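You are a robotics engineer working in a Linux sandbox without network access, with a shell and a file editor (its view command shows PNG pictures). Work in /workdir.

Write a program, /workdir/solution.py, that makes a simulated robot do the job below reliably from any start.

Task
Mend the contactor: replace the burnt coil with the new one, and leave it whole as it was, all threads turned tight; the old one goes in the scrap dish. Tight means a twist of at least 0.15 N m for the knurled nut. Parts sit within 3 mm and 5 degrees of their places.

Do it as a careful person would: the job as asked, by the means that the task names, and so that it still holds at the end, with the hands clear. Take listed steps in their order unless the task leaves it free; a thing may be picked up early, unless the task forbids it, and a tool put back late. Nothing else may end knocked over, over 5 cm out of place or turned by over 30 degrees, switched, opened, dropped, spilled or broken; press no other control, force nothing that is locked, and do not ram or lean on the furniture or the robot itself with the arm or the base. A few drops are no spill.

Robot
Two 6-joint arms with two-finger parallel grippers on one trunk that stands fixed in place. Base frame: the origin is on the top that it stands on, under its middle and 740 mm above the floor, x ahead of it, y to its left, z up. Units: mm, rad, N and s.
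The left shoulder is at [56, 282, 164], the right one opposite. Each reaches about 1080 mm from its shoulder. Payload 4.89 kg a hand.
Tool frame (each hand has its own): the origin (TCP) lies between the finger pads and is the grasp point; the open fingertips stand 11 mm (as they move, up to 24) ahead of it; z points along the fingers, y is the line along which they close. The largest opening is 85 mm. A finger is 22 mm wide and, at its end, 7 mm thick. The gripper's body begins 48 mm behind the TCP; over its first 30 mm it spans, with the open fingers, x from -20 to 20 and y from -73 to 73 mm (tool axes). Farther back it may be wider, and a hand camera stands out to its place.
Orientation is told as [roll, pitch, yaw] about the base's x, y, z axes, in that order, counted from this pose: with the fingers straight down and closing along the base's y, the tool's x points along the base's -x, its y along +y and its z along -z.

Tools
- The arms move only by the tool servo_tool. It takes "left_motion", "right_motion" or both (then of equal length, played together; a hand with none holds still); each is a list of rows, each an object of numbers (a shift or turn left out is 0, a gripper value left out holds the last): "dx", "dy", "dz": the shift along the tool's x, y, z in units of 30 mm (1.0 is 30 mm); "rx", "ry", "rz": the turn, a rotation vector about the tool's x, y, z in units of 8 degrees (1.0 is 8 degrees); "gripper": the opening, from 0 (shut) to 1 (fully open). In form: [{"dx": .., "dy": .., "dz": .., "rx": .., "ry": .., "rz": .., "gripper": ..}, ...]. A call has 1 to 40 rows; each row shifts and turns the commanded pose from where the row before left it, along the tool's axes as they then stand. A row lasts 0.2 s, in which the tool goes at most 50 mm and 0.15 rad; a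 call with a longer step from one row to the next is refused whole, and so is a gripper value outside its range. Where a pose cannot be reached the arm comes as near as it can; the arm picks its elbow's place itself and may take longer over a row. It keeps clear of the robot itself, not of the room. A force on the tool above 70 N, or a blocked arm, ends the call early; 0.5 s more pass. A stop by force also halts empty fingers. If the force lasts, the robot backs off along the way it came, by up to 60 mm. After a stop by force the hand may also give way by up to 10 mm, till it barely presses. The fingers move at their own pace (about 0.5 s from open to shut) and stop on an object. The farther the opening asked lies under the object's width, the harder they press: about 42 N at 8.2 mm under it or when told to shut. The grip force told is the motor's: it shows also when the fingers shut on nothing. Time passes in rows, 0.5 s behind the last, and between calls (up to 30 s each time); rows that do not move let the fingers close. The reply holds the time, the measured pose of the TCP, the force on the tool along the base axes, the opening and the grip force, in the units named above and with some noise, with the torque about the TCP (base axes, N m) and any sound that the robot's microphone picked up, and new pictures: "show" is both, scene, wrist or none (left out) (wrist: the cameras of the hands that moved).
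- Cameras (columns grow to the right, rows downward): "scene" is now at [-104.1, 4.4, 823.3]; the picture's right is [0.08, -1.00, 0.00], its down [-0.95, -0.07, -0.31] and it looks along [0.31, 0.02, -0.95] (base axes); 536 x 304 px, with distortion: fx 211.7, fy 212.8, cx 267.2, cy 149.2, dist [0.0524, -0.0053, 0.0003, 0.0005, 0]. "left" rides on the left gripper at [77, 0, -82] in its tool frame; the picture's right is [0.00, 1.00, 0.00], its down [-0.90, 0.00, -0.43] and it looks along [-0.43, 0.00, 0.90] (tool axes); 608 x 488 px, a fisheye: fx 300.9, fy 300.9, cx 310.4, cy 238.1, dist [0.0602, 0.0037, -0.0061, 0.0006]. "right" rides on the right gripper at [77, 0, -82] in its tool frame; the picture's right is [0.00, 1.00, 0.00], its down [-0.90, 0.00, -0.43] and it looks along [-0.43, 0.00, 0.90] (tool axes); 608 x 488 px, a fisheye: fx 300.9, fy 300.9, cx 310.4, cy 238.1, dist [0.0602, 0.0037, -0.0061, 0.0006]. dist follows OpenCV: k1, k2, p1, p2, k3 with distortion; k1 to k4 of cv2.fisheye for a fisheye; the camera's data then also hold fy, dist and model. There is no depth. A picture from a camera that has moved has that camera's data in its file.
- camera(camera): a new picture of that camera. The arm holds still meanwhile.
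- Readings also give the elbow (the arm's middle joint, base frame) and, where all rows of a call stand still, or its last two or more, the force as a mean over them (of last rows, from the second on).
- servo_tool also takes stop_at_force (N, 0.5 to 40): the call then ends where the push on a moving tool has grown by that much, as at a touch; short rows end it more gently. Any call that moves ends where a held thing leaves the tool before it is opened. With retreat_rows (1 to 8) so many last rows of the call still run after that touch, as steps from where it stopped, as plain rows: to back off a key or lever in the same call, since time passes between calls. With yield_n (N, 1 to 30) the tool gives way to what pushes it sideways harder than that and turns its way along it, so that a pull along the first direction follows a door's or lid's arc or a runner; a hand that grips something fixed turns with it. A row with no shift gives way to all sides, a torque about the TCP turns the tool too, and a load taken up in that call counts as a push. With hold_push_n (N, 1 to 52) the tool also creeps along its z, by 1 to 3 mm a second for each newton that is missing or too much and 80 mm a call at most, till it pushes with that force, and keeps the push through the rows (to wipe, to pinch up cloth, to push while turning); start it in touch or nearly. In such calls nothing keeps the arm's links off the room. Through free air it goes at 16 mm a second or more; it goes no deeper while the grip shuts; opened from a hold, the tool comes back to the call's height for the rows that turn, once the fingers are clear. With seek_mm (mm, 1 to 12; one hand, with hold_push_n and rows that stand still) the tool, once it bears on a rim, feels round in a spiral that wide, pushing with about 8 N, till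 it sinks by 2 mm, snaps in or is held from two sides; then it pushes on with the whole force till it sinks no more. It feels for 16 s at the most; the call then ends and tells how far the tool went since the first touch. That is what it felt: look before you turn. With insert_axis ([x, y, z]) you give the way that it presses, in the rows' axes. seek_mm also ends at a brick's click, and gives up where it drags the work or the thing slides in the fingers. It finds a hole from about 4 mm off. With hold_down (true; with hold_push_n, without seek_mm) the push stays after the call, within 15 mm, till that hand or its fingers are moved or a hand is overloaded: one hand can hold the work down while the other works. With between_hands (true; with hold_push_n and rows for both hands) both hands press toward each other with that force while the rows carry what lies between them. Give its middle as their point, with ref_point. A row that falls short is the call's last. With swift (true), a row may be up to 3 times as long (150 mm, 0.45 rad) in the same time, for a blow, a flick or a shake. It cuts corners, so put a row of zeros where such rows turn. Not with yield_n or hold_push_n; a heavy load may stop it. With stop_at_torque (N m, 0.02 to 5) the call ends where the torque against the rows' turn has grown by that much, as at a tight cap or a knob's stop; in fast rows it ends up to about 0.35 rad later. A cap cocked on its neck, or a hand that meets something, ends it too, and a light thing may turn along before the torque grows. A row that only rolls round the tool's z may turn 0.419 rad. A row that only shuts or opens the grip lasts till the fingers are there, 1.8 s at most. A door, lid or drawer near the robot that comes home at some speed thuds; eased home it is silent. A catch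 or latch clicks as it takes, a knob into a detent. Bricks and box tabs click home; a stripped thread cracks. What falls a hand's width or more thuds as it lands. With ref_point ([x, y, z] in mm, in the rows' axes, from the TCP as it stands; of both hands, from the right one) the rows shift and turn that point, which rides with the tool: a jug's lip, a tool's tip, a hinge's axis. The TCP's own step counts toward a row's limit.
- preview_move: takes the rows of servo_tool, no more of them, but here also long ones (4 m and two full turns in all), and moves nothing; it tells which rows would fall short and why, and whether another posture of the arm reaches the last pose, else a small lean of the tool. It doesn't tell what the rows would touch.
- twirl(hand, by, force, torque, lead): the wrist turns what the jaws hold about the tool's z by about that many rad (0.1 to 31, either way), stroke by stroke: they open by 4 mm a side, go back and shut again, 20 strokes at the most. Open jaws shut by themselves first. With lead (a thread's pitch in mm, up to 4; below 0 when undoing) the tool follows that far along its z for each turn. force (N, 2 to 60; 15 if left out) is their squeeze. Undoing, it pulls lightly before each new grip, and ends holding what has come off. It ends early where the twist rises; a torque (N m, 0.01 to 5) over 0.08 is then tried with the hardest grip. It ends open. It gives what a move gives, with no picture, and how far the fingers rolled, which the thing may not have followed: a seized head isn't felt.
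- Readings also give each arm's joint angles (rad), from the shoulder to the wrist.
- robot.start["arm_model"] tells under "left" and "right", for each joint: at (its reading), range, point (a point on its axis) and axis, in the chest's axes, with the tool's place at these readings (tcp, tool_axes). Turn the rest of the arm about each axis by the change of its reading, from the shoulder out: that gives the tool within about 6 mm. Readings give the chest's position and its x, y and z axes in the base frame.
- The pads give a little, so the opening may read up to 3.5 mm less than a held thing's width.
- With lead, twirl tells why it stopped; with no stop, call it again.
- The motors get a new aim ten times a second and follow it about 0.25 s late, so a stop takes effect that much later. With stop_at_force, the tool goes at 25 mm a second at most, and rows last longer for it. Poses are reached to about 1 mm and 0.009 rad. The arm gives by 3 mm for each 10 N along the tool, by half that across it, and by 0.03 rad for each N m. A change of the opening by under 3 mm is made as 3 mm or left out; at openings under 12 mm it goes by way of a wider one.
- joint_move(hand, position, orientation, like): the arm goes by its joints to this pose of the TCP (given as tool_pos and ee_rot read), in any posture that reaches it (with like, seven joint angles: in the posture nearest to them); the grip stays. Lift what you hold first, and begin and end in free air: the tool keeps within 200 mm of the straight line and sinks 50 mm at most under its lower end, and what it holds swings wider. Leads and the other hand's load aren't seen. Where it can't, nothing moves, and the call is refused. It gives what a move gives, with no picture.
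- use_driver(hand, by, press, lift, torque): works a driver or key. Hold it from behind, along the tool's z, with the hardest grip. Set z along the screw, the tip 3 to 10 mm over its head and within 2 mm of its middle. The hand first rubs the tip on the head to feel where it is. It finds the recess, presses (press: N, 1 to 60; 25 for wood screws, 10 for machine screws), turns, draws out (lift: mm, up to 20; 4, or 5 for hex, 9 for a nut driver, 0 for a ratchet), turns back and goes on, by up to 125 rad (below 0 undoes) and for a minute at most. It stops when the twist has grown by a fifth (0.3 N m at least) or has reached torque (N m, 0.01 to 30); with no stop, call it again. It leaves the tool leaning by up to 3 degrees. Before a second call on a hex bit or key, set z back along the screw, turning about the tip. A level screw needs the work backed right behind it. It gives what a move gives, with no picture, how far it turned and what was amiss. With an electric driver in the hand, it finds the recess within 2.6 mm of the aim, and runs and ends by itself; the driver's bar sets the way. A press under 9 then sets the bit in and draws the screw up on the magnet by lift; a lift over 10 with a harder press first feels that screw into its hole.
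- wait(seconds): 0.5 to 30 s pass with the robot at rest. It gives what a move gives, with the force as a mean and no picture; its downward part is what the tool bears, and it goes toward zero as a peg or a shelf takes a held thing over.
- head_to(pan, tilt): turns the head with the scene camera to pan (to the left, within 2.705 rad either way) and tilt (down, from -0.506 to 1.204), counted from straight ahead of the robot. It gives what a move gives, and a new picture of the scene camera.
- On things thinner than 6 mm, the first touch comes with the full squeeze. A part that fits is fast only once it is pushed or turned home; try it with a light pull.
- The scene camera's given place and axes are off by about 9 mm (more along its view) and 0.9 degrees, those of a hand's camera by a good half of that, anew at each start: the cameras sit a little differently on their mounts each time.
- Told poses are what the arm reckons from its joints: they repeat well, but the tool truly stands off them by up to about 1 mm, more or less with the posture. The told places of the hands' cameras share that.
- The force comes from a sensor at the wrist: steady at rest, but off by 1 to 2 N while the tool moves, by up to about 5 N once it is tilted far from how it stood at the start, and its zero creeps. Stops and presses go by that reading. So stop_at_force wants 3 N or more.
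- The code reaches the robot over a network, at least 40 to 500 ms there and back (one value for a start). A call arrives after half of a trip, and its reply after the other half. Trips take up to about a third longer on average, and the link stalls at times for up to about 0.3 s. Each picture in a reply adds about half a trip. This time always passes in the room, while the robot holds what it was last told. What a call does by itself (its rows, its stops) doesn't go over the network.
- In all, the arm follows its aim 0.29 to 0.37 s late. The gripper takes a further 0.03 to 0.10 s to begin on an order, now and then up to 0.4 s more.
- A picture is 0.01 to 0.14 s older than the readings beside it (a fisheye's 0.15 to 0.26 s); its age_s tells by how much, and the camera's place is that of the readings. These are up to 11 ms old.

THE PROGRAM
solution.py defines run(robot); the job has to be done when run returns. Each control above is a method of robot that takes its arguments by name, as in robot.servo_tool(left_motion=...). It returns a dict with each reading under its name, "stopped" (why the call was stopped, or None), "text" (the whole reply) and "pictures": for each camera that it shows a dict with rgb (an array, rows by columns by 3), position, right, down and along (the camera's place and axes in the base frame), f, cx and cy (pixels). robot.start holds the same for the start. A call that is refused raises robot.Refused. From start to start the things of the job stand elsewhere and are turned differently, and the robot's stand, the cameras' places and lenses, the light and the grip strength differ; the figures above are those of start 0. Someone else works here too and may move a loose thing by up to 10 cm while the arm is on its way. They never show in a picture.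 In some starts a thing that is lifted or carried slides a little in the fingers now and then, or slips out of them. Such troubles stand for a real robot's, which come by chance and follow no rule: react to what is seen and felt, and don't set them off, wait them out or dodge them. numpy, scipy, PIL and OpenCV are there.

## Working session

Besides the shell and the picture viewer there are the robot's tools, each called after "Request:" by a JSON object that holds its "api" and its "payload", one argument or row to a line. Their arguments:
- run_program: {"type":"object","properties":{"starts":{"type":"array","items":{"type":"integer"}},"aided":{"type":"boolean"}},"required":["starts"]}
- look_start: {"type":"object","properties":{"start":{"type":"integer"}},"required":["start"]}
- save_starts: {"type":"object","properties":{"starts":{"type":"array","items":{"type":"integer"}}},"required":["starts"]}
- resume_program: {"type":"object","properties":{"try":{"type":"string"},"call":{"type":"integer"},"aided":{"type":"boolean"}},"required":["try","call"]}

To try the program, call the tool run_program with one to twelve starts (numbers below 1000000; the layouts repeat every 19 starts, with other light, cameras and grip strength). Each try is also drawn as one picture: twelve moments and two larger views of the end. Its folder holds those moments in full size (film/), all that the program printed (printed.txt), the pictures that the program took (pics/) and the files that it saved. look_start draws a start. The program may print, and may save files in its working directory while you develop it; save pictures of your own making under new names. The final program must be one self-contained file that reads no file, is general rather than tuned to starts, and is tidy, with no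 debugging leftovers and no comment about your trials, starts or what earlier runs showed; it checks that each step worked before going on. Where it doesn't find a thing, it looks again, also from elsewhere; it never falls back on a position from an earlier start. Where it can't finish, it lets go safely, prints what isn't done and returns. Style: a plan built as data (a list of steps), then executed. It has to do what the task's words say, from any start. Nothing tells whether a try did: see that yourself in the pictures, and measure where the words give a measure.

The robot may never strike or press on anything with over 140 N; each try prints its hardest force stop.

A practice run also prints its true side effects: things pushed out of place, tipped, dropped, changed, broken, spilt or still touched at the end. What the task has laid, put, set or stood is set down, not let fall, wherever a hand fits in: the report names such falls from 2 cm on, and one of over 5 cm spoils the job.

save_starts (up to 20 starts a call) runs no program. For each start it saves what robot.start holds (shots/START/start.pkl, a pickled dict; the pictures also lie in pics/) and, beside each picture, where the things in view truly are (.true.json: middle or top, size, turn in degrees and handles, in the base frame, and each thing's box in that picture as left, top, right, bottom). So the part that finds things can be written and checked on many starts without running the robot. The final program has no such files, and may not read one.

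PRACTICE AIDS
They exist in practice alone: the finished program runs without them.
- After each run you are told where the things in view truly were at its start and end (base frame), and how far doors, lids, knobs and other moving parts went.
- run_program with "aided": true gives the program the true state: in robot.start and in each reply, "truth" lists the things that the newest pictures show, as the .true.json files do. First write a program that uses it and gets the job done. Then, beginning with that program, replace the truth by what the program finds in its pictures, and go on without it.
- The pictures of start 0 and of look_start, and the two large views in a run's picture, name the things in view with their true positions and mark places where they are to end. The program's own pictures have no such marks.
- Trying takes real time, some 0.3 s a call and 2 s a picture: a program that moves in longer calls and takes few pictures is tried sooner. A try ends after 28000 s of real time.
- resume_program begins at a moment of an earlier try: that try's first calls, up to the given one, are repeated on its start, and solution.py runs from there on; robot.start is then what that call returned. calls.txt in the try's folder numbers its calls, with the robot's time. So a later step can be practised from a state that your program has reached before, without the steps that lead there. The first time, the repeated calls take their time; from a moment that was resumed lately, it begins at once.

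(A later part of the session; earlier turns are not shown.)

```bash
cd /workdir; ls; wc -l src/* dev/*; cat src/00_head.py src/22_colours.py src/20_models.py
```

```text
dev
old
pics
runs
shots
solution.py
src
start0
tmp
    84 src/00_head.py
   303 src/10_motion.py
   243 src/20_models.py
    20 src/22_colours.py
   323 src/25_vision.py
   430 src/30_job_aided.py
    13 dev/b1.py
     9 dev/b2.py
    16 dev/b3.py
    56 dev/base.py
    55 dev/bundle.py
    44 dev/cal0.py
    44 dev/colours.py
    17 dev/e1.py
    12 dev/e2.py
    10 dev/e3.py
    40 dev/e4.py
    32 dev/e5.py
    31 dev/e6.py
    23 dev/e7.py
    16 dev/e8.py
    11 dev/e9.py
    56 dev/lib.py
    18 dev/m2.py
    32 dev/meas.py
    23 dev/show.py
     5 dev/t1.py
     8 dev/t2.py
    19 dev/t3.py
    42 dev/util.py
  2035 total
"""Mend the contactor: take it apart, swap the burnt coil for the new one and build it up again.

Units are mm, rad and N. A pose of the tool is [x, y, z, yaw, pitch] in the base frame. A part's
frame has its origin in the middle of its foot and its y axis along the line on which it is gripped.
"""
from dataclasses import dataclass, replace
from functools import cached_property
from itertools import product

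import cv2
import numpy as np
from scipy import ndimage
from scipy.spatial import ConvexHull
from scipy.spatial.transform import Rotation

PI = np.pi
UP = np.array([0.0, 0.0, 1.0])
TOOL_DOWN = np.diag([-1.0, 1.0, -1.0])
CAMERA_AT = np.array([77.0, 0.0, -82.0])
FULL_OPEN = 85.0
WRIST_TURN = 2.95


class Failure(Exception):
    """A step cannot be finished."""


class Lost(Exception):
    """The part has left the fingers."""


# ---------------------------------------------------------------- geometry

def turn(yaw):
    c, s = np.cos(yaw), np.sin(yaw)
    return np.array([[c, -s, 0], [s, c, 0], [0, 0, 1.0]])


def wrap(angle, period=2 * PI):
    return (angle + period / 2) % period - period / 2


def tool_axes(poses):
    poses = np.asarray(poses, float)
    return Rotation.from_euler('ZY', poses[..., 3:5]).as_matrix() @ TOOL_DOWN


def frame(position, axes=np.eye(3)):
    out = np.eye(4)
    out[:3, :3], out[:3, 3] = axes, position
    return out


def tool_frame(pose):
    return frame(pose[:3], tool_axes(pose))


def carry(place, points):
    return np.asarray(points, float) @ place[:3, :3].T + place[:3, 3]


def yaw_of(place):
    return np.arctan2(place[1, 0], place[0, 0])


def tilt_of(place):
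    return np.arccos(np.clip(place[2, 2], -1, 1))


def raised(pose, by):
    return np.asarray(pose, float) + [0, 0, by, 0, 0]


def between(start, end, shift, swing):
    """Poses from start (left out) to end, at most shift and swing apart."""
    step = np.asarray(end, float) - start
    count = int(np.ceil(max(np.linalg.norm(step[:3]) / shift, np.hypot(*step[3:]) / swing, 1)))
    return start + step * np.arange(1, count + 1)[:, None] / count


def grid_points(xs, ys, zs):
    return np.array(list(product(xs, ys, zs)), float)



# Each material's colours as (share, redness, blueness, brightness, and the spreads of these three).
COLOURS = {
    'mat': [(0.85, 0, 0, 0, 0.022, 0.022, 0.17), (0.1, 0.02, -0.03, -0.35, 0.035, 0.04, 0.25),
            (0.05, 0.08, 0.06, 0.35, 0.04, 0.03, 0.2)],
    'white': [(0.8, 0.22, 0.14, 0.54, 0.035, 0.035, 0.2), (0.2, 0.2, 0.11, 0.1, 0.045, 0.05, 0.28)],
    'paper': [(1, 0.22, 0.14, 0.3, 0.05, 0.05, 0.5)],
    'plate': [(1, 0.23, 0.14, 0.13, 0.035, 0.04, 0.26)],
    'dark': [(0.8, 0.22, 0.17, -0.66, 0.035, 0.04, 0.3), (0.2, 0.18, 0.12, -1.1, 0.07, 0.06, 0.4)],
    'black': [(1, 0.21, 0.13, -1.5, 0.07, 0.07, 0.7)],
    'iron': [(0.75, 0.2, 0.18, -0.7, 0.045, 0.05, 0.42), (0.25, 0.08, 0.07, -0.65, 0.05, 0.04, 0.2)],
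    'metal': [(1, 0.23, 0.13, 0, 0.06, 0.06, 0.6)],
    'orange': [(0.5, 0.72, -0.4, -0.2, 0.12, 0.14, 0.3), (0.5, 0.84, -0.68, -0.04, 0.06, 0.14, 0.2)],
    'yellow': [(0.8, 0.55, -1, -0.29, 0.06, 0.22, 0.3), (0.2, 0.49, -0.62, 0.14, 0.06, 0.2, 0.28)],
    'blue': [(0.45, -0.49, 0.77, -0.55, 0.1, 0.08, 0.3), (0.35, -0.27, 0.68, -0.9, 0.15, 0.14, 0.5),
             (0.2, -0.02, 0.46, -0.8, 0.1, 0.1, 0.7)],
    'brass': [(0.65, 0.5, -0.65, -0.6, 0.07, 0.16, 0.5), (0.35, 0.37, -0.29, -0.1, 0.1, 0.2, 0.4)],
    'brown': [(0.6, 0.44, -0.03, -0.64, 0.06, 0.06, 0.33), (0.4, 0.6, -0.22, -1, 0.08, 0.11, 0.4)],
}
MATERIALS = ['any', *COLOURS]

# ---------------------------------------------------------------- models of the things

@dataclass
class Solid:
    """A box or a cylinder of one material, perhaps with a hole along its z."""
    material: str
    place: np.ndarray
    half: np.ndarray
    hole: np.ndarray = None
    round: bool = False

    def at(self, place):
        return replace(self, place=place @ self.place)

    def crossing(self, start, rays, half):
        """Where rays enter and leave the endless prism with these half widths."""
        if self.round:
            square = (rays[:, :2] ** 2).sum(1)
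            middle = -(rays[:, :2] @ start[:2]) / square
            chord = middle ** 2 - (start[:2] @ start[:2] - half[0] ** 2) / square
            chord = np.sign(chord) * np.sqrt(np.abs(chord))
            return middle - chord, middle + chord
        middle, chord = -start[:2] / rays[:, :2], half[:2] / np.abs(rays[:, :2])
        return (middle - chord).max(1), (middle + chord).min(1)

    def hit(self, eye, rays):
        """How far each ray runs till it meets the solid."""
        start, rays = (eye - self.place[:3, 3]) @ self.place[:3, :3], rays @ self.place[:3, :3] + 1e-12
        enter, leave = self.crossing(start, rays, self.half)
        middle, chord = -start[2] / rays[:, 2], self.half[2] / np.abs(rays[:, 2])
        enter, leave = np.maximum(enter, middle - chord), np.minimum(leave, middle + chord)
        if self.hole is not None:
            first, last = self.crossing(start, rays, self.hole)
            enter = np.where((first < enter) & (enter < last), last, enter)
        return np.where((enter < leave) & (leave > 0), np.maximum(enter, 0), np.inf)

    def distance(self, points):
        local = np.abs((points - self.place[:3, 3]) @ self.place[:3, :3])

        def outside(half):
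            if self.round:
                return np.hypot(local[..., 0], local[..., 1]) - half[0]
            x, y = local[..., 0] - half[0], local[..., 1] - half[1]
            return np.hypot(np.maximum(x, 0), np.maximum(y, 0)) + np.minimum(np.maximum(x, y), 0)
        side, end = outside(self.half), local[..., 2] - self.half[2]
        if self.hole is not None:
            side = np.maximum(side, -outside(self.hole))
        return np.hypot(np.maximum(side, 0), np.maximum(end, 0)) + np.minimum(np.maximum(side, end), 0)

    def rim(self, half, shares):
        """Points round the prism's outline, with their outward normals, and its length."""
        if self.round:
            normals = np.c_[np.cos(2 * PI * shares), np.sin(2 * PI * shares), 0 * shares]
            return half[0] * normals, normals, 2 * PI * half[0]
        corners = np.array([[1, -1], [1, 1], [-1, 1], [-1, -1], [1, -1]]) * half[:2]
        marks = np.r_[0, np.cumsum(np.abs(np.diff(corners, axis=0)).sum(1))]
        way = shares * marks[-1]
        angle = (np.searchsorted(marks, way, 'right') - 1) * PI / 2
        return (np.c_[np.interp(way, marks, corners[:, 0]), np.interp(way, marks, corners[:, 1]), 0 * way],
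                np.c_[np.cos(angle), np.sin(angle), 0 * way], marks[-1])

    def skin(self, spacing):
        """Points spread over the surface, with their normals."""
        def spread(area):
            count = int(area / spacing ** 2 + 0.5)
            return (np.arange(count) + 0.5) / max(count, 1), np.arange(count) * 0.618034 % 1
        points, normals = [], []
        for half, sign in ((self.half, 1), (self.hole, -1)):
            if half is not None:
                length = self.rim(half, np.zeros(1))[2]
                around, up = spread(2 * self.half[2] * length)
                wall, outward, _ = self.rim(half, around)
                points.append(wall + np.outer(2 * up - 1, self.half[2] * UP))
                normals.append(sign * outward)
        for sign in (-1, 1):
            face = np.c_[2 * np.transpose(spread(4 * self.half[0] * self.half[1])) - 1]
            points.append(np.c_[face, np.full(len(face), sign)] * self.half)
            normals.append(np.tile(sign * UP, (len(face), 1)))
        points, normals = carry(self.place, np.vstack(points)), np.vstack(normals) @ self.place[:3, :3].T
        real = self.distance(points) < 1e-3
        return points[real], normals[real]

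    def edges(self, eye, spacing):
        """Points on the edges and on the outline as seen from the eye, with their directions."""
        def steps(length):
            count = int(length / spacing + 0.5)
            return (np.arange(count) + 0.5) / max(count, 1)
        points, directions, rise = [], [], self.half[2] * UP
        for half in (self.half, self.hole):
            if half is None:
                continue
            rim, outward, _ = self.rim(half, steps(self.rim(half, np.zeros(1))[2]))
            for sign in (1, -1) if self.half[2] > 0.3 else (1,):
                points.append(rim + sign * rise)
                directions.append(np.cross(UP, outward))
            if self.round:
                x, y, _ = (eye - self.place[:3, 3]) @ self.place[:3, :3]
                angles = np.arctan2(y, x) + np.arccos(min(half[0] / np.hypot(x, y), 1)) * np.array([-1, 1])
                corners = self.rim(half, angles / (2 * PI))[0]
            else:
                corners = grid_points([-half[0], half[0]], [-half[1], half[1]], [0])
            line = np.outer(2 * steps(2 * self.half[2]) - 1, rise)
            points.append((corners[:, None] + line).reshape(-1, 3))
            directions.append(np.tile(UP, (len(points[-1]), 1)))
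        return carry(self.place, np.vstack(points)), np.vstack(directions) @ self.place[:3, :3].T


def box(material, x, y, z, hole=None):
    """A box between bounds; a single number stands for its negative and itself."""
    low, high = np.transpose([(-v, v) if np.isscalar(v) else sorted(v) for v in (x, y, z)])
    return Solid(material, frame((low + high) / 2), (high - low) / 2, None if hole is None else np.array(hole))


def drum(material, xy, radius, z, hole=None):
    return Solid(material, frame([*xy, np.mean(z)]), np.array([radius, radius, (z[1] - z[0]) / 2]),
                 None if hole is None else np.array([hole, hole]), True)


def bar(start, end, half, across=(1.0, 0, 0), round=False, beyond=0.0):
    """A piece of the robot between two points."""
    along = np.subtract(end, start)
    length = np.linalg.norm(along)
    side = np.cross(along, np.add(across, 1e-6))
    side /= np.linalg.norm(side)
    axes = np.c_[np.cross(side, along / length), side, along / length]
    return Solid('any', frame(np.add(start, end) / 2, axes), np.r_[half, length / 2 + beyond], None, round)


def cast(solids, eye, rays):
    """For each ray, how far it runs and the index of the solid that it meets (-1 for none)."""
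    depth, index = np.full(len(rays), np.inf), np.full(len(rays), -1)
    for number, solid in enumerate(solids):
        way = solid.place[:3, 3] - eye
        clear = way @ way - solid.half @ solid.half
        near = np.flatnonzero(rays @ way > np.sqrt(clear)) if clear > 0 else np.arange(len(rays))
        if len(near):
            run = solid.hit(eye, rays[near])
            first = run < depth[near]
            depth[near[first]], index[near[first]] = run[first], number
    return depth, index


class Model:
    """The shape and the materials of a thing."""

    def __init__(self, *solids):
        self.solids = solids
        corners = np.vstack([carry(s.place, grid_points(*[(-h, h) for h in s.half]))
                             for s in solids if s.material != 'mat'])
        self.low, self.high = corners.min(0), corners.max(0)
        self.middle, self.size = (self.low + self.high) / 2, self.high - self.low
        self.radius = np.linalg.norm(self.size) / 2
        self.round = all(solid.round for solid in solids)

    def at(self, place):
        return [solid.at(place) for solid in self.solids]

    @cached_property
    def skin(self):
        """Points on the surface in random order, their normals and materials, and from where each is seen."""
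        spacing = self.radius / 10
        pieces = [solid.skin(spacing) for solid in self.solids]
        points, normals = (np.vstack(column) for column in zip(*pieces))
        materials = np.concatenate([np.full(len(piece[0]), MATERIALS.index(solid.material))
                                    for solid, piece in zip(self.solids, pieces)])
        bare = np.min([solid.distance(points + 0.05 * normals) for solid in self.solids], 0) > 0
        order = np.random.default_rng(0).permutation(np.flatnonzero(bare))
        points, normals, materials = points[order], normals[order], materials[order]
        seen = []
        for eye in self.middle + 6 * self.radius * DIRECTIONS:
            way = points - eye
            run = np.linalg.norm(way, axis=1)
            behind = ((way * normals).sum(1) > -0.05 * run)
            seen.append(behind | (cast(self.solids, eye, way / run[:, None])[0] > run - 0.3))
        return points, normals, materials, np.array(seen)

    @cached_property
    def hull(self):
        """The corners of the convex hull."""
        points = np.vstack([solid.edges(self.middle + 1e3, 2.0)[0] for solid in self.solids])
        points = np.vstack([points] + [carry(s.place, grid_points(*[(-h, h) for h in s.half]))
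                                       for s in self.solids if not s.round])
        return points[ConvexHull(points).vertices]


def spread_directions(count):
    index = np.arange(count) + 0.5
    z, angle = 1 - 2 * index / count, PI * (1 + 5 ** 0.5) * index
    return np.c_[np.sqrt(1 - z * z) * np.cos(angle), np.sqrt(1 - z * z) * np.sin(angle), z]


def coil_model(flange, winding):
    hole = (6.55, 8.7)
    return Model(box(flange, 16.9, 19, (0, 1.9), hole), box(flange, 16.9, 19, (26.1, 28), hole),
                 box(winding, 15.7, 18.1, (1.9, 26.1), hole),
                 *[box('brass', (15.7 * s, 23 * s), (11.5 * s, 16.5 * s), (24.5, 25.9)) for s in SIGNS])


def gripper_solids(width):
    """The fingers and the palm in the tool frame, as far as they hide things from the camera."""
    tip, pad = fingertip(width), width / 2
    solids = [box('any', 21, 42, (-110, -47))]
    for s in SIGNS:
        solids += [box('any', 11.5, (s * pad, s * (pad + 8)), (tip - 38, tip + 0.5)),
                   box('any', 9, (s * (pad + 7), s * (pad + 15)), (tip - 40, tip - 5)),
                   box('any', 15, (s * (pad + 2), s * (pad + 35)), (tip - 54, tip - 37)),
                   bar([0, s * (pad + 7), tip - 44], [0, s * 13, -84], (20, 7), beyond=5),
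                   bar([0, s * (pad + 25), tip - 46], [0, s * (60 + width / 10), -84], (16, 9), beyond=7)]
    return solids


DIRECTIONS = spread_directions(120)
SIGNS = (-1, 1)
STUDS = [(-31, 19), (31, -19)]
NUT = Model(drum('dark', (0, 0), 11.75, (9.7, 17), hole=2.5), drum('dark', (0, 0), 6.3, (0, 9.7), hole=2.5))
COVER = Model(
    box('white', 40, 28, (0, 59.5), hole=(37.5, 25.5)), box('white', 40, 28, (59.5, 62)),
    box('orange', 5, 7, (62, 62.1)), box('orange', (-40.1, -40), 20, (3, 8.6)),
    *[drum('metal', (15.5 * s, y), 4.8, (62, 62.1)) for s in SIGNS for y in (-16, 0, 16)],
    *[drum('metal', xy, 4, (62, 62.1)) for xy in STUDS],
    *[box('black', (40 * s, 40.1 * s), (y - 5, y + 5), (37.2, 48)) for s in SIGNS for y in (-16, 0, 16)],
    *[box('metal', 19, (28 * s, 28.1 * s), (8, 35)) for s in SIGNS], box('metal', 37.5, 25.5, (59.3, 59.5)))
ARMATURE = Model(
    box('dark', 13.9, 19.9, (23.5, 36)), box('iron', 24, 7.7, (18, 25.5)), box('iron', 5.5, 7.7, (0, 18)),
    *[box('iron', (20 * s, 24 * s), 7.7, (0, 18)) for s in SIGNS],
    *[box('metal', (13.9 * s, 20 * s), (y - 3, y + 3), (32.5, 34.8)) for s in SIGNS for y in (-13, 0, 13)])
NEW_COIL, BURNT_COIL = coil_model('white', 'blue'), coil_model('brown', 'brown')
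BASE = Model(
    box('plate', 59.7, 64.9, (0, 3.5)), box('dark', 40, 28, (3.5, 23.8), hole=(37.3, 25.3)),
    box('dark', 37.3, 25.3, (3.5, 12)), box('orange', (-40.1, -40), 20, (7.2, 14.7)),
    *[box('iron', x, 7.7, (12, 32)) for x in (5.5, (20, 24.2), (-20, -24.2))],
    *[box('brass', (18.5 * s, 23 * s), (11.5 * s, 16.5 * s), (12, 40)) for s in SIGNS],
    *[drum('metal', xy, 2.5, (12, 100)) for xy in STUDS],
    *[drum('metal', (48 * s, 53 * t), 4.3, (3.5, 3.9)) for s in SIGNS for t in SIGNS])
WHOLE = Model(*BASE.solids[:2], *BASE.solids[-4:], *COVER.at(frame([0, 0, 24])),
              *[solid for xy in STUDS for solid in NUT.at(frame([*xy, 86]))])
DISH = Model(box('yellow', 65, 55, (4, 28), hole=(62, 52)), box('yellow', 65, 55, (0, 4)))
LEAFLET = Model(
    *[replace(bar([96 * s, 0, 0], [0, 0, 265], (2, 210)), material='paper') for s in SIGNS],
    box('mat', (-150, -102), 270, (0, 0.1)), *[box('mat', (-102, -30), (216 * s, 270 * s), (0, 0.1)) for s in SIGNS])
CAMERA_STAND = [drum('any', (0, 0), 51, (0, 62)), drum('any', (0, 0), 33, (0, 90)),
                box('any', (-105, 67), 25, (84, 106)), bar([-8, 0, 105], [-165, 0, 800], (23, 23), round=True)]
```

```bash
cd /workdir; cat src/25_vision.py; cat dev/lib.py; cat dev/t3.py
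```

```text
# ---------------------------------------------------------------- seeing

def rigid(change):
    return frame(change[:3], Rotation.from_rotvec(change[3:6]).as_matrix())


def sample(image, pixels):
    """Values of an image between its pixels, for a table of pixels."""
    pixels = pixels.astype(np.float32)
    return cv2.remap(image, pixels[..., 0], pixels[..., 1], cv2.INTER_LINEAR, borderMode=cv2.BORDER_REPLICATE)


class View:
    """A picture of a hand camera, with what is known of the robot in it."""

    def __init__(self, picture, mount, robot_solids):
        self.rgb = picture['rgb'].astype(np.float32)
        self.height, self.width = self.rgb.shape[:2]
        self.focus, self.middle = np.array([picture['f'], picture['fy']]), np.array([picture['cx'], picture['cy']])
        self.bend = np.r_[picture['dist'][::-1], 1.0]
        self.told, self.mount, self.robot_solids = camera_frame(picture), mount, robot_solids
        self.matches = {}

    @property
    def place(self):
        return self.told @ rigid(self.mount)

    @property
    def eye(self):
        return self.place[:3, 3]

    def to_pixels(self, local):
        radius = np.hypot(local[..., 0], local[..., 1]) + 1e-9
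        angle = np.minimum(np.arctan2(radius, local[..., 2]), 1.5)
        scale = angle * np.polyval(self.bend.astype(angle.dtype), angle * angle) / radius
        return local[..., :2] * scale[..., None] * self.focus.astype(angle.dtype) + self.middle.astype(angle.dtype)

    def project(self, points):
        place = self.place
        return self.to_pixels((points - place[:3, 3]) @ place[:3, :3])

    def rays(self, pixels):
        out = (pixels - self.middle) / self.focus
        radius = np.hypot(*out.T) + 1e-9
        angles = np.linspace(0, 1.5, 300)
        angle = np.interp(radius, angles * np.polyval(self.bend, angles ** 2), angles)
        return np.c_[out * (np.sin(angle) / radius)[:, None], np.cos(angle)] @ self.place[:3, :3].T

    def inside(self, pixels):
        return ((pixels > 3).all(-1) & (pixels < [self.width - 4, self.height - 4]).all(-1)
                & (np.linalg.norm(pixels - self.middle, axis=-1) < 1.08 * self.focus[0]))

    @cached_property
    def colours(self):
        """Redness, blueness and brightness of each pixel, counted from those of the green mat."""
        logs = np.log(cv2.GaussianBlur(self.rgb, (0, 0), 0.6) + 8)
        colours = logs @ np.array([[1, 0, 1 / 3], [-1, -1, 1 / 3], [0, 1, 1 / 3]], np.float32)
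        some = colours[::4, ::4].reshape(-1, 3)
        green = (some[:, 0] + some[:, 1] < -0.2) & (some[:, :2] < -0.02).all(1) & (some[:, 1] > -0.5)
        return colours - np.median(some[green] if green.sum() > 200 else some, 0)

    def match(self, material):
        """For each pixel, the log odds that it shows this material rather than just anything."""
        if material not in self.matches:
            odds = np.full((self.height, self.width), 0.0 if material == 'any' else 0.02, np.float32)
            for share, *numbers in COLOURS.get(material, ()):
                middle, spread = np.float32(numbers[:3]), np.float32(numbers[3:])
                miss = (((self.colours - middle) / spread) ** 2).sum(-1)
                odds += share * 0.03 / spread.prod() * (1 + miss / 6) ** -4.5
            self.matches[material] = odds if material == 'any' else np.log(odds)
        return self.matches[material]

    def trace(self, pixels, solids, mat):
        """The depth and the material of what these pixels should show."""
        solids = [s for s in solids if s.material != 'mat'] + self.robot_solids
        eye, rays = self.eye, self.rays(pixels)
        depth, index = cast(solids, eye, rays)
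        materials = np.array([MATERIALS.index(s.material) for s in solids] + [0])[index]
        floor = eye[2] / np.maximum(-rays[:, 2], 1e-3)
        on_mat = (index < 0) & self.inside(pixels)
        if mat is not None:
            on_mat &= ((eye + floor[:, None] * rays)[:, :2] @ mat[:, :2].T + mat[:, 2]).max(1) < 0
        materials[on_mat] = MATERIALS.index('mat')
        return np.where(self.inside(pixels), np.minimum(depth, floor + 20), 0), materials


class Evidence:
    """What a view says for a model standing somewhere before the things that are known."""

    def __init__(self, view, model, solids, mat):
        self.view, self.model = view, model
        size = (view.width, view.height)
        columns, rows = np.meshgrid(np.arange(view.width // 4) * 4 + 1.5, np.arange(view.height // 4) * 4 + 1.5)
        depth, behind = (v.reshape(rows.shape) for v in view.trace(np.c_[columns.ravel(), rows.ravel()], solids, mat))
        self.depth = cv2.resize(depth.astype(np.float32), size, interpolation=cv2.INTER_NEAREST)

        def region(index):
            mask = cv2.resize((behind == index).astype(np.uint8), size, interpolation=cv2.INTER_NEAREST)
            return cv2.dilate(mask, np.ones((5, 5), np.uint8)) > 0
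        known = np.max([np.where(region(i), view.match(MATERIALS[i]), -9) for i in np.unique(behind)], 0)
        best = np.where(region(0), 0, 3).astype(np.float32)
        self.used = np.unique(model.skin[2])
        self.gains = []
        for material in (MATERIALS[index] for index in self.used):
            if material == 'mat':
                gain = np.clip(view.match('mat'), -3, 0) * region(MATERIALS.index('mat'))
            else:
                gain = np.clip(view.match(material) - np.maximum(known, -2), -3, best)
            self.gains.append(gain.astype(np.float32))
        self.blurred = {}

    def score(self, places, count, blur):
        """For each place, the gain summed over the model's outline, per area of its bounding circle."""
        view, model = self.view, self.model
        points, normals, materials, seen = model.skin
        blur *= view.focus[0] / np.median(np.linalg.norm(places[:, :3, 3] - view.eye, axis=1))
        blur = 2 * int(2 ** np.round(np.log2(max(blur, 0.5)))) + 1
        if blur not in self.blurred:
            self.blurred[blur] = np.array([cv2.blur(gain, (blur, blur)) for gain in self.gains])
        share = len(points) / min(count, len(points))
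        points, normals = np.float32(points[:count]), np.float32(normals[:count])
        layer = np.searchsorted(self.used, materials[:count])
        scores = []
        for some in np.array_split(np.linalg.inv(view.place) @ places, len(places) * count // 200000 + 1):
            axes, shift = np.float32(some[:, :3, :3]), np.float32(some[:, :3, 3])
            local = points @ axes.transpose(0, 2, 1) + shift[:, None]
            eyes = -(shift[:, None] @ axes)[:, 0]
            run = np.sqrt((local * local).sum(-1))
            facing = np.maximum(eyes @ normals.T - (points * normals).sum(1), 0) / run
            facing *= seen[np.argmax((eyes - model.middle) @ DIRECTIONS.T, 1), :count]
            pixels = np.rint(view.to_pixels(local)).astype(np.int32)
            column, row = np.clip(pixels[..., 0], 0, view.width - 1), np.clip(pixels[..., 1], 0, view.height - 1)
            facing *= run < self.depth[row, column] + 6
            scores.append((facing * self.blurred[blur][layer, row, column]).sum(1))
        return np.concatenate(scores) * share / (100 * PI)


def edge_points(view, model, place, solids, mat):
    """The model's edges that the view should show: points, normals in the picture, materials on both sides."""
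    eye = carry(np.linalg.inv(place), view.eye)
    spacing = np.clip(np.linalg.norm(eye) / 100, 1.2, 6)
    points, directions = (np.vstack(column) for column in zip(
        *[solid.edges(eye, spacing) for solid in model.solids if solid.material != 'mat']))
    pixels = view.project(carry(place, points))
    along = view.project(carry(place, points + 0.1 * directions)) - pixels
    length = np.linalg.norm(along, axis=1)
    normals = along[:, ::-1] * [1, -1] / (length[:, None] + 1e-9)
    run = np.linalg.norm(points - eye, axis=1)
    probes = (pixels + np.array([-1.8, -0.3, 0.3, 1.8])[:, None, None] * normals).reshape(-1, 2)
    depth, materials = (v.reshape(4, -1) for v in view.trace(probes, model.at(place) + solids, mat))
    keep = (np.abs(depth[1:3] - run).min(0) < 1 + run / 100) & (depth[1:3].min(0) > run - 2 - run / 80)
    keep &= (materials[0] == materials[1]) & (materials[2] == materials[3]) & (length * run > 0.04 * view.focus[0])
    steps = np.diff(depth[..., None] * view.rays(probes).reshape(4, -1, 3), axis=0)
    steps /= np.linalg.norm(steps, axis=-1, keepdims=True) + 1e-9
    keep &= (materials[1] != materials[2]) | ((steps[:-1] * steps[1:]).sum(-1).min(0) < 0.97)
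    return points[keep], normals[keep], materials[1:3, keep]


def match_edges(view, pixels, normals, materials, reach):
    """For each edge point, how far along its normal the picture's edge lies, and how sure that is."""
    offsets = np.arange(-2 * reach - 4, 2 * reach + 5) / 2
    line = pixels[:, None] + offsets[:, None] * normals[:, None]
    values = sample(view.rgb, line)
    slope = np.linalg.norm(values[:, 2:] - values[:, :-2], axis=-1)[:, 2:-2]
    contrast = slope / (6 + 0.06 * values.mean(-1)[:, 3:-3])
    before, peak, after = slope[:, :-2], slope[:, 1:-1], slope[:, 2:]
    sure = (contrast ** 2 / (1 + contrast ** 2))[:, 1:-1] * (peak >= before) * (peak > after)
    for side, part in zip(materials, (line[:, :-8], line[:, 8:])):
        for index in np.unique(side):
            sure[side == index] /= 1 + np.exp(-sample(view.match(MATERIALS[index]), part[side == index]) - 1)
    best = np.arange(len(sure)), np.argmax(sure * np.exp(-(offsets[4:-4] / (reach + 1)) ** 2), 1)
    bow = 2 * peak[best] - before[best] - after[best] + 1e-6
    return offsets[4:-4][best[1]] + np.clip((after[best] - before[best]) / bow, -1, 1) / 4, sure[best]


def nudged(places, model, changes, axes):
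    """Places shifted along these axes and turned round them about the model's middle."""
    turned = Rotation.from_rotvec(changes[..., 3:6] @ axes.T).as_matrix() @ places[..., :3, :3]
    out = np.zeros(turned.shape[:-2] + (4, 4))
    out[..., :3, :3], out[..., 3, 3] = turned, 1
    out[..., :3, 3] = places[..., :3, 3] + (places[..., :3, :3] - turned) @ model.middle + changes[..., :3] @ axes.T
    return out


def fit_edges(views, model, place, spread, solids, mat, reaches=(4, 3, 2), mount=None, axes=np.eye(3)):
    """Moves a model till its edges lie on the pictures'. The spread tells how far it may shift and turn.
    Returns the place and the share of its edges that were found. If a mount is given, it is fitted too."""
    spread = np.r_[spread, MOUNT_SPREAD * (mount is not None)]
    free, change, found = np.flatnonzero(spread), np.zeros(12), 0.0
    if mount is not None:
        change[6:] = mount

    def apply(values):
        change[free] = values * spread[free]
        if mount is not None:
            mount[:] = change[6:]
        return nudged(place, model, change, axes)
    values = change[free] / spread[free]
    for reach in reaches:
        now, pairs = apply(values), []
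        for view in views:
            points, normals, materials = edge_points(view, model, now, solids, mat)
            if len(points) > 5:
                pixels = view.project(carry(now, points))
                offsets, sure = match_edges(view, pixels, normals, materials, reach)
                pairs.append((view, points, normals, pixels + offsets[:, None] * normals, sure,
                              np.where(materials[0] == materials[1], 0.3, 1)))
        if not pairs:
            return place, 0.0
        sure, worth = (np.concatenate([pair[i] for pair in pairs]) for i in (4, 5))

        def misses(values):
            now = apply(values)
            return np.concatenate([((view.project(carry(now, points)) - goals) * normals).sum(1)
                                   for view, points, normals, goals, *_ in pairs])
        miss = misses(values)
        slopes = np.transpose([misses(values + 0.01 * unit) - miss for unit in np.eye(len(free))]) * 100
        step = np.zeros(len(free))
        for scale in np.geomspace(reach, reach / 3, 6):
            weighed = slopes.T * sure * worth / (1 + ((miss + slopes @ step) / scale) ** 2) ** 2
            step = -np.linalg.solve(weighed @ slopes + np.eye(len(free)), weighed @ miss + values)
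        values = values + step
        found = (sure * worth * np.exp(-((miss + slopes @ step) / 1.2) ** 2)).sum() / (worth.sum() + 10)
    return apply(values), found


def apart(places, model, limit, count):
    """The indices of the first places that each put the model somewhere else."""
    marks = places[:, None, :3, 3] + (model.middle + model.radius * 0.6 * np.eye(3)[2 * model.round:]) \
        @ places[:, :3, :3].transpose(0, 2, 1)
    left, chosen = np.arange(len(places)), []
    while len(left) and len(chosen) < count:
        chosen.append(left[0])
        left = left[np.linalg.norm(marks[left] - marks[left[0]], axis=-1).max(1) > limit]
    return chosen


def climb(evidence, places, spread, settle=None, axes=np.eye(3), count=30):
    """From the most promising of these places, climbs to those that the evidence speaks for most."""
    model, chance = evidence[0].model, np.random.default_rng(0)
    settle = settle or (lambda places: places)
    places, step = settle(places), max(spread[:3])

    def scores(places, points, blur):
        return np.mean([one.score(places, points, blur) for one in evidence], 0)
    order = np.argsort(-scores(places, 200, step))[:3000]
    places = places[order[apart(places[order], model, 1.5 * step, count)]]
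    for shrink in 0.72 ** np.arange(9):
        changes = chance.normal(size=(len(places), 32, 6)) * spread * shrink
        changes[:, 0] = 0
        tries = settle(nudged(np.repeat(places, 32, 0), model, changes.reshape(-1, 6), axes))
        score = scores(tries, 900, step * shrink / 2).reshape(-1, 32)
        order = np.argsort(-score.max(1))
        places = tries[order * 32 + score.argmax(1)[order]]
        places = places[apart(places, model, 2.5, max(int(count * shrink ** 0.6), 4))]
    return places


@dataclass
class Sighting:
    place: np.ndarray
    colours: float
    edges: float

    @property
    def score(self):
        return self.colours + 2 * self.edges


def sight(views, evidence, places, spread, solids, mat, axes=np.eye(3)):
    """Fits the edges from each of these places; the best sighting first."""
    sightings = []
    for place in places:
        place, edges = fit_edges(views, evidence[0].model, place, spread, solids, mat, axes=axes)
        colours = np.mean([one.score(place[None], 9000, 0)[0] for one in evidence])
        sightings.append(Sighting(place, colours, edges))
    return sorted(sightings, key=lambda sighting: -sighting.score)


def lying_places(model, middles, ups, turns):
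    """Places with the model's middle at each of these points, each of these of its directions up, at all turns."""
    axes = np.array([turn(angle) @ Rotation.align_vectors([UP], [up])[0].as_matrix()
                     for up in ups for angle in (turns if np.hypot(*up[:2]) or not model.round else turns[:1])])
    places = np.tile(np.eye(4), (len(middles), len(axes), 1, 1))
    places[..., :3, :3], places[..., :3, 3] = axes, np.asarray(middles)[:, None] - axes @ model.middle
    return places.reshape(-1, 4, 4)


def square_of_points(middle, reach, step, height):
    steps = np.arange(-(reach // step), reach // step + 1) * step
    return grid_points(middle[0] + steps, middle[1] + steps, np.atleast_1d(height))


class Mat:
    """Where the green mat has been seen."""
    CELL, CORNER = 5.0, np.array([-300.0, -700.0])

    def __init__(self):
        self.free = np.zeros((240, 300), bool)
        self.border = None

    def add(self, view):
        cells = np.dstack([*np.indices(self.free.shape) * self.CELL, np.zeros(self.free.shape)]) + [*self.CORNER, 0]
        pixels = view.project(cells)
        self.free |= ndimage.binary_opening(view.inside(pixels) & (sample(view.match('mat'), pixels) > 0),
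                                            np.ones((3, 3)))
        patches = ndimage.label(self.free)[0]
        large = self.free & (np.bincount(patches.ravel()) > 400)[patches]
        if large.any():
            self.border = ConvexHull(cells[large][:, :2]).equations

    def covers(self, points):
        cells = np.rint((points[..., :2] - self.CORNER) / self.CELL).astype(int)
        return self.free[tuple(np.moveaxis(np.clip(cells, 0, np.subtract(self.free.shape, 1)), -1, 0))]


def camera_frame(picture):
    axes = np.transpose([picture['right'], picture['down'], picture['along']])
    return frame(picture['position'], Rotation.from_matrix(axes).as_matrix())


MOUNT_SPREAD = np.array([4, 4, 8, 0.008, 0.008, 0.008])
import glob,pickle,os,sys,time
for _f in ['00_head','22_colours','20_models','25_vision']:
    exec(compile(open(f'/workdir/src/{_f}.py').read(),_f,'exec'))
_s=open('/workdir/old/10_motion.py').read(); exec(_s[_s.index('def fingertip'):_s.index('def gripper_points')])
def save(f,im): cv2.imwrite(f,im[:,:,::-1] if im.ndim==3 else im)
def grid(ims,n):
    ims=list(ims)
    while len(ims)%n: ims.append(ims[0]*0)
    return np.vstack([np.hstack(ims[i:i+n]) for i in range(0,len(ims),n)])
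def tool_of(s,side='left'): return frame(s[side+'_tool_pos'],Rotation.from_euler('xyz',s[side+'_ee_rot']).as_matrix()@TOOL_DOWN)
def arms(s):
    out=[]
    for side,k in(('left',-1),('right',1)):
        hub=np.array([60,-420.*k,164]); e=np.array(s[side+'_elbow']); h=k*s[side+'_joint angles'][0]; h=np.arctan2(*(np.array(s[side+'_tool_pos'])-hub)[1::-1])-k*np.arcsin(133/np.hypot(*(np.array(s[side+'_tool_pos'])-hub)[:2])); ac=k*np.array([-np.sin(h),np.cos(h),0])
        out+=[drum('any',hub[:2],78,(0,230)),bar(hub,hub+150*ac,(64,64),(0,0,1),True,60),bar(hub+138*ac,e+138*ac,(58,58),ac,True,60)]
    return out
def load(f,mount=None):
    r=pickle.load(open(f,'rb')); s=r['state']; T=tool_of(s)
    v=View(r['pictures']['left'],np.zeros(6) if mount is None else mount,[g.at(T) for g in gripper_solids(s['left_width'])]+CAMERA_STAND+arms(s))
    v.truth,v.tool,v.state,v.file,v.tag=r.get('truth'),T,s,f,r['tag']; return v
NAMES={'contactor cover':COVER,'armature':ARMATURE,'new coil':NEW_COIL,'burnt coil':BURNT_COIL,'knurled nut':NUT,'scrap dish':DISH,'contactor leaflet':LEAFLET}
def true_place(t):
    return frame([*t['centre'][:2],t['centre'][2]-t['size'][2]/2],turn(np.radians(t['yaw']+90*(t['name']!='scrap dish'))))
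def show(v,model,place,solids=(),half=None,size=450,reach=2,g=.6):
    c=v.project(carry(place,model.middle)); half=half or int(1.1*model.radius*300/np.linalg.norm(v.eye-carry(place,model.middle)))+6; z=size/(2*half)
    o=np.round(c).astype(int)-half
    M=np.float32([[z,0,(-o[0]+.5)*z-.5],[0,z,(-o[1]+.5)*z-.5]])
    im=cv2.warpAffine((255*(v.rgb/255)**g).astype(np.uint8),M,(size,size),flags=cv2.INTER_CUBIC)
    P,N,Mt=edge_points(v,model,place,list(solids),None)
    if len(P)>2:
        px=v.project(carry(place,P)); off,sure=match_edges(v,px,N,Mt,reach)
        for p,n,o_,s in zip(px,N,off,sure):
            a=M@np.r_[p,1]; b=M@np.r_[p+o_*n,1]
            if s>.15: cv2.line(im,tuple(np.round(a*16).astype(int)),tuple(np.round(b*16).astype(int)),(0,255,255),1,cv2.LINE_AA,4)
            cv2.circle(im,tuple(np.round(a*16).astype(int)),20,(255,0,0) if s>.15 else (255,255,0),-1,cv2.LINE_AA,4)
    return im[::-1,::-1].copy()
def calibrate(run):
    mount=np.zeros(6); vs=[load(f,mount) for f in sorted(glob.glob(run+'/v*_cal*.pkl'))]
    C=[true_place(t) for t in vs[0].truth if t['name']=='contactor cover'][0]; C[2,3]=0
    P,q=fit_edges(vs,WHOLE,C,[10,10,0,0,0,.1],[],None,(24,16,10,6,3,2,2),mount)
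    return mount,P,q,C,vs
def calibrated(run):
    f=run+'/cal.pk'
    if not os.path.exists(f): pickle.dump(calibrate(run)[:4],open(f,'wb'))
    m,P,q,C=pickle.load(open(f,'rb')); return m,P,C
def pic(run,tag,k=0):
    return load(sorted(glob.glob(run+f'/v*_{tag}.pkl'))[k],calibrated(run)[0])
def world(v,run,skip=None):
    m,P,C=calibrated(run); out={}
    for i,t in enumerate(v.truth):
        if t['name'] in NAMES and t['tilt']<4:
            T=true_place(t); T[:2,3]+=(P-C)[:2,3]; out[t['name']+str(i)]=(NAMES[t['name']],T)
    out['base0']=(BASE,P)
    return out
def others(w,key): return [s for k,(m,T) in w.items() if k!=key for s in m.at(T)]
def key_of(w,name,near): return min([k for k in w if k.startswith(name)],key=lambda k:np.linalg.norm(w[k][1][:3,3]-near))
exec(open('/workdir/dev/lib.py').read())
from multiprocessing import Pool
np.set_printoptions(suppress=True,linewidth=200)
def one(run):
    vs=[load(f) for f in sorted(glob.glob(run+'/v*_survey*.pkl'))]; mat=Mat(); t0=time.time()
    for v in vs: mat.add(v)
    tr={t['name']:t for v in vs for t in v.truth}; solids=[]; line=run[5:]
    for name,model,mid,reach,step,turns in [('contactor leaflet',LEAFLET,(500,50),250,25,np.arange(-3,4)*.12),('contactor cover',WHOLE,(280,0),300,16,np.arange(16)*PI/8),('scrap dish',DISH,(280,0),350,18,np.arange(8)*PI/8),('new coil',NEW_COIL,(200,0),330,8,np.arange(6)*PI/6)]:
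        border=None if model is LEAFLET else mat.border
        ev=[Evidence(v,model,solids,border) for v in vs]
        pl=climb(ev,lying_places(model,square_of_points(mid,reach,step,model.middle[2]),[UP],turns),np.array([step/2,step/2,0,0,0,(turns[1]-turns[0])/2]))
        S=sight(vs,ev,pl[:4],[3,3,0,0,0,.05],solids,border); P=S[0].place; T=true_place(tr[name])
        far=[s for s in S if np.linalg.norm(s.place[:2,3]-P[:2,3])>model.radius]
        line+=f" | {(P-T)[:2,3].round(0)} {np.degrees(wrap(yaw_of(P)-yaw_of(T),2*PI if model is WHOLE else PI)):.0f} c{S[0].colours:.2f} e{S[0].edges:.2f}"+(f" ({far[0].colours:.2f})" if far else '')
        solids+=[replace(s,material='any') for s in model.at(P) if s.material!='mat'] if model is LEAFLET else model.at(P)
    return line+f' {time.time()-t0:.1f}s'
if __name__=='__main__':
    with Pool(2) as p:
        for l in p.imap(one,sorted(glob.glob('runs/01[34]_start*'))): print(l)
```

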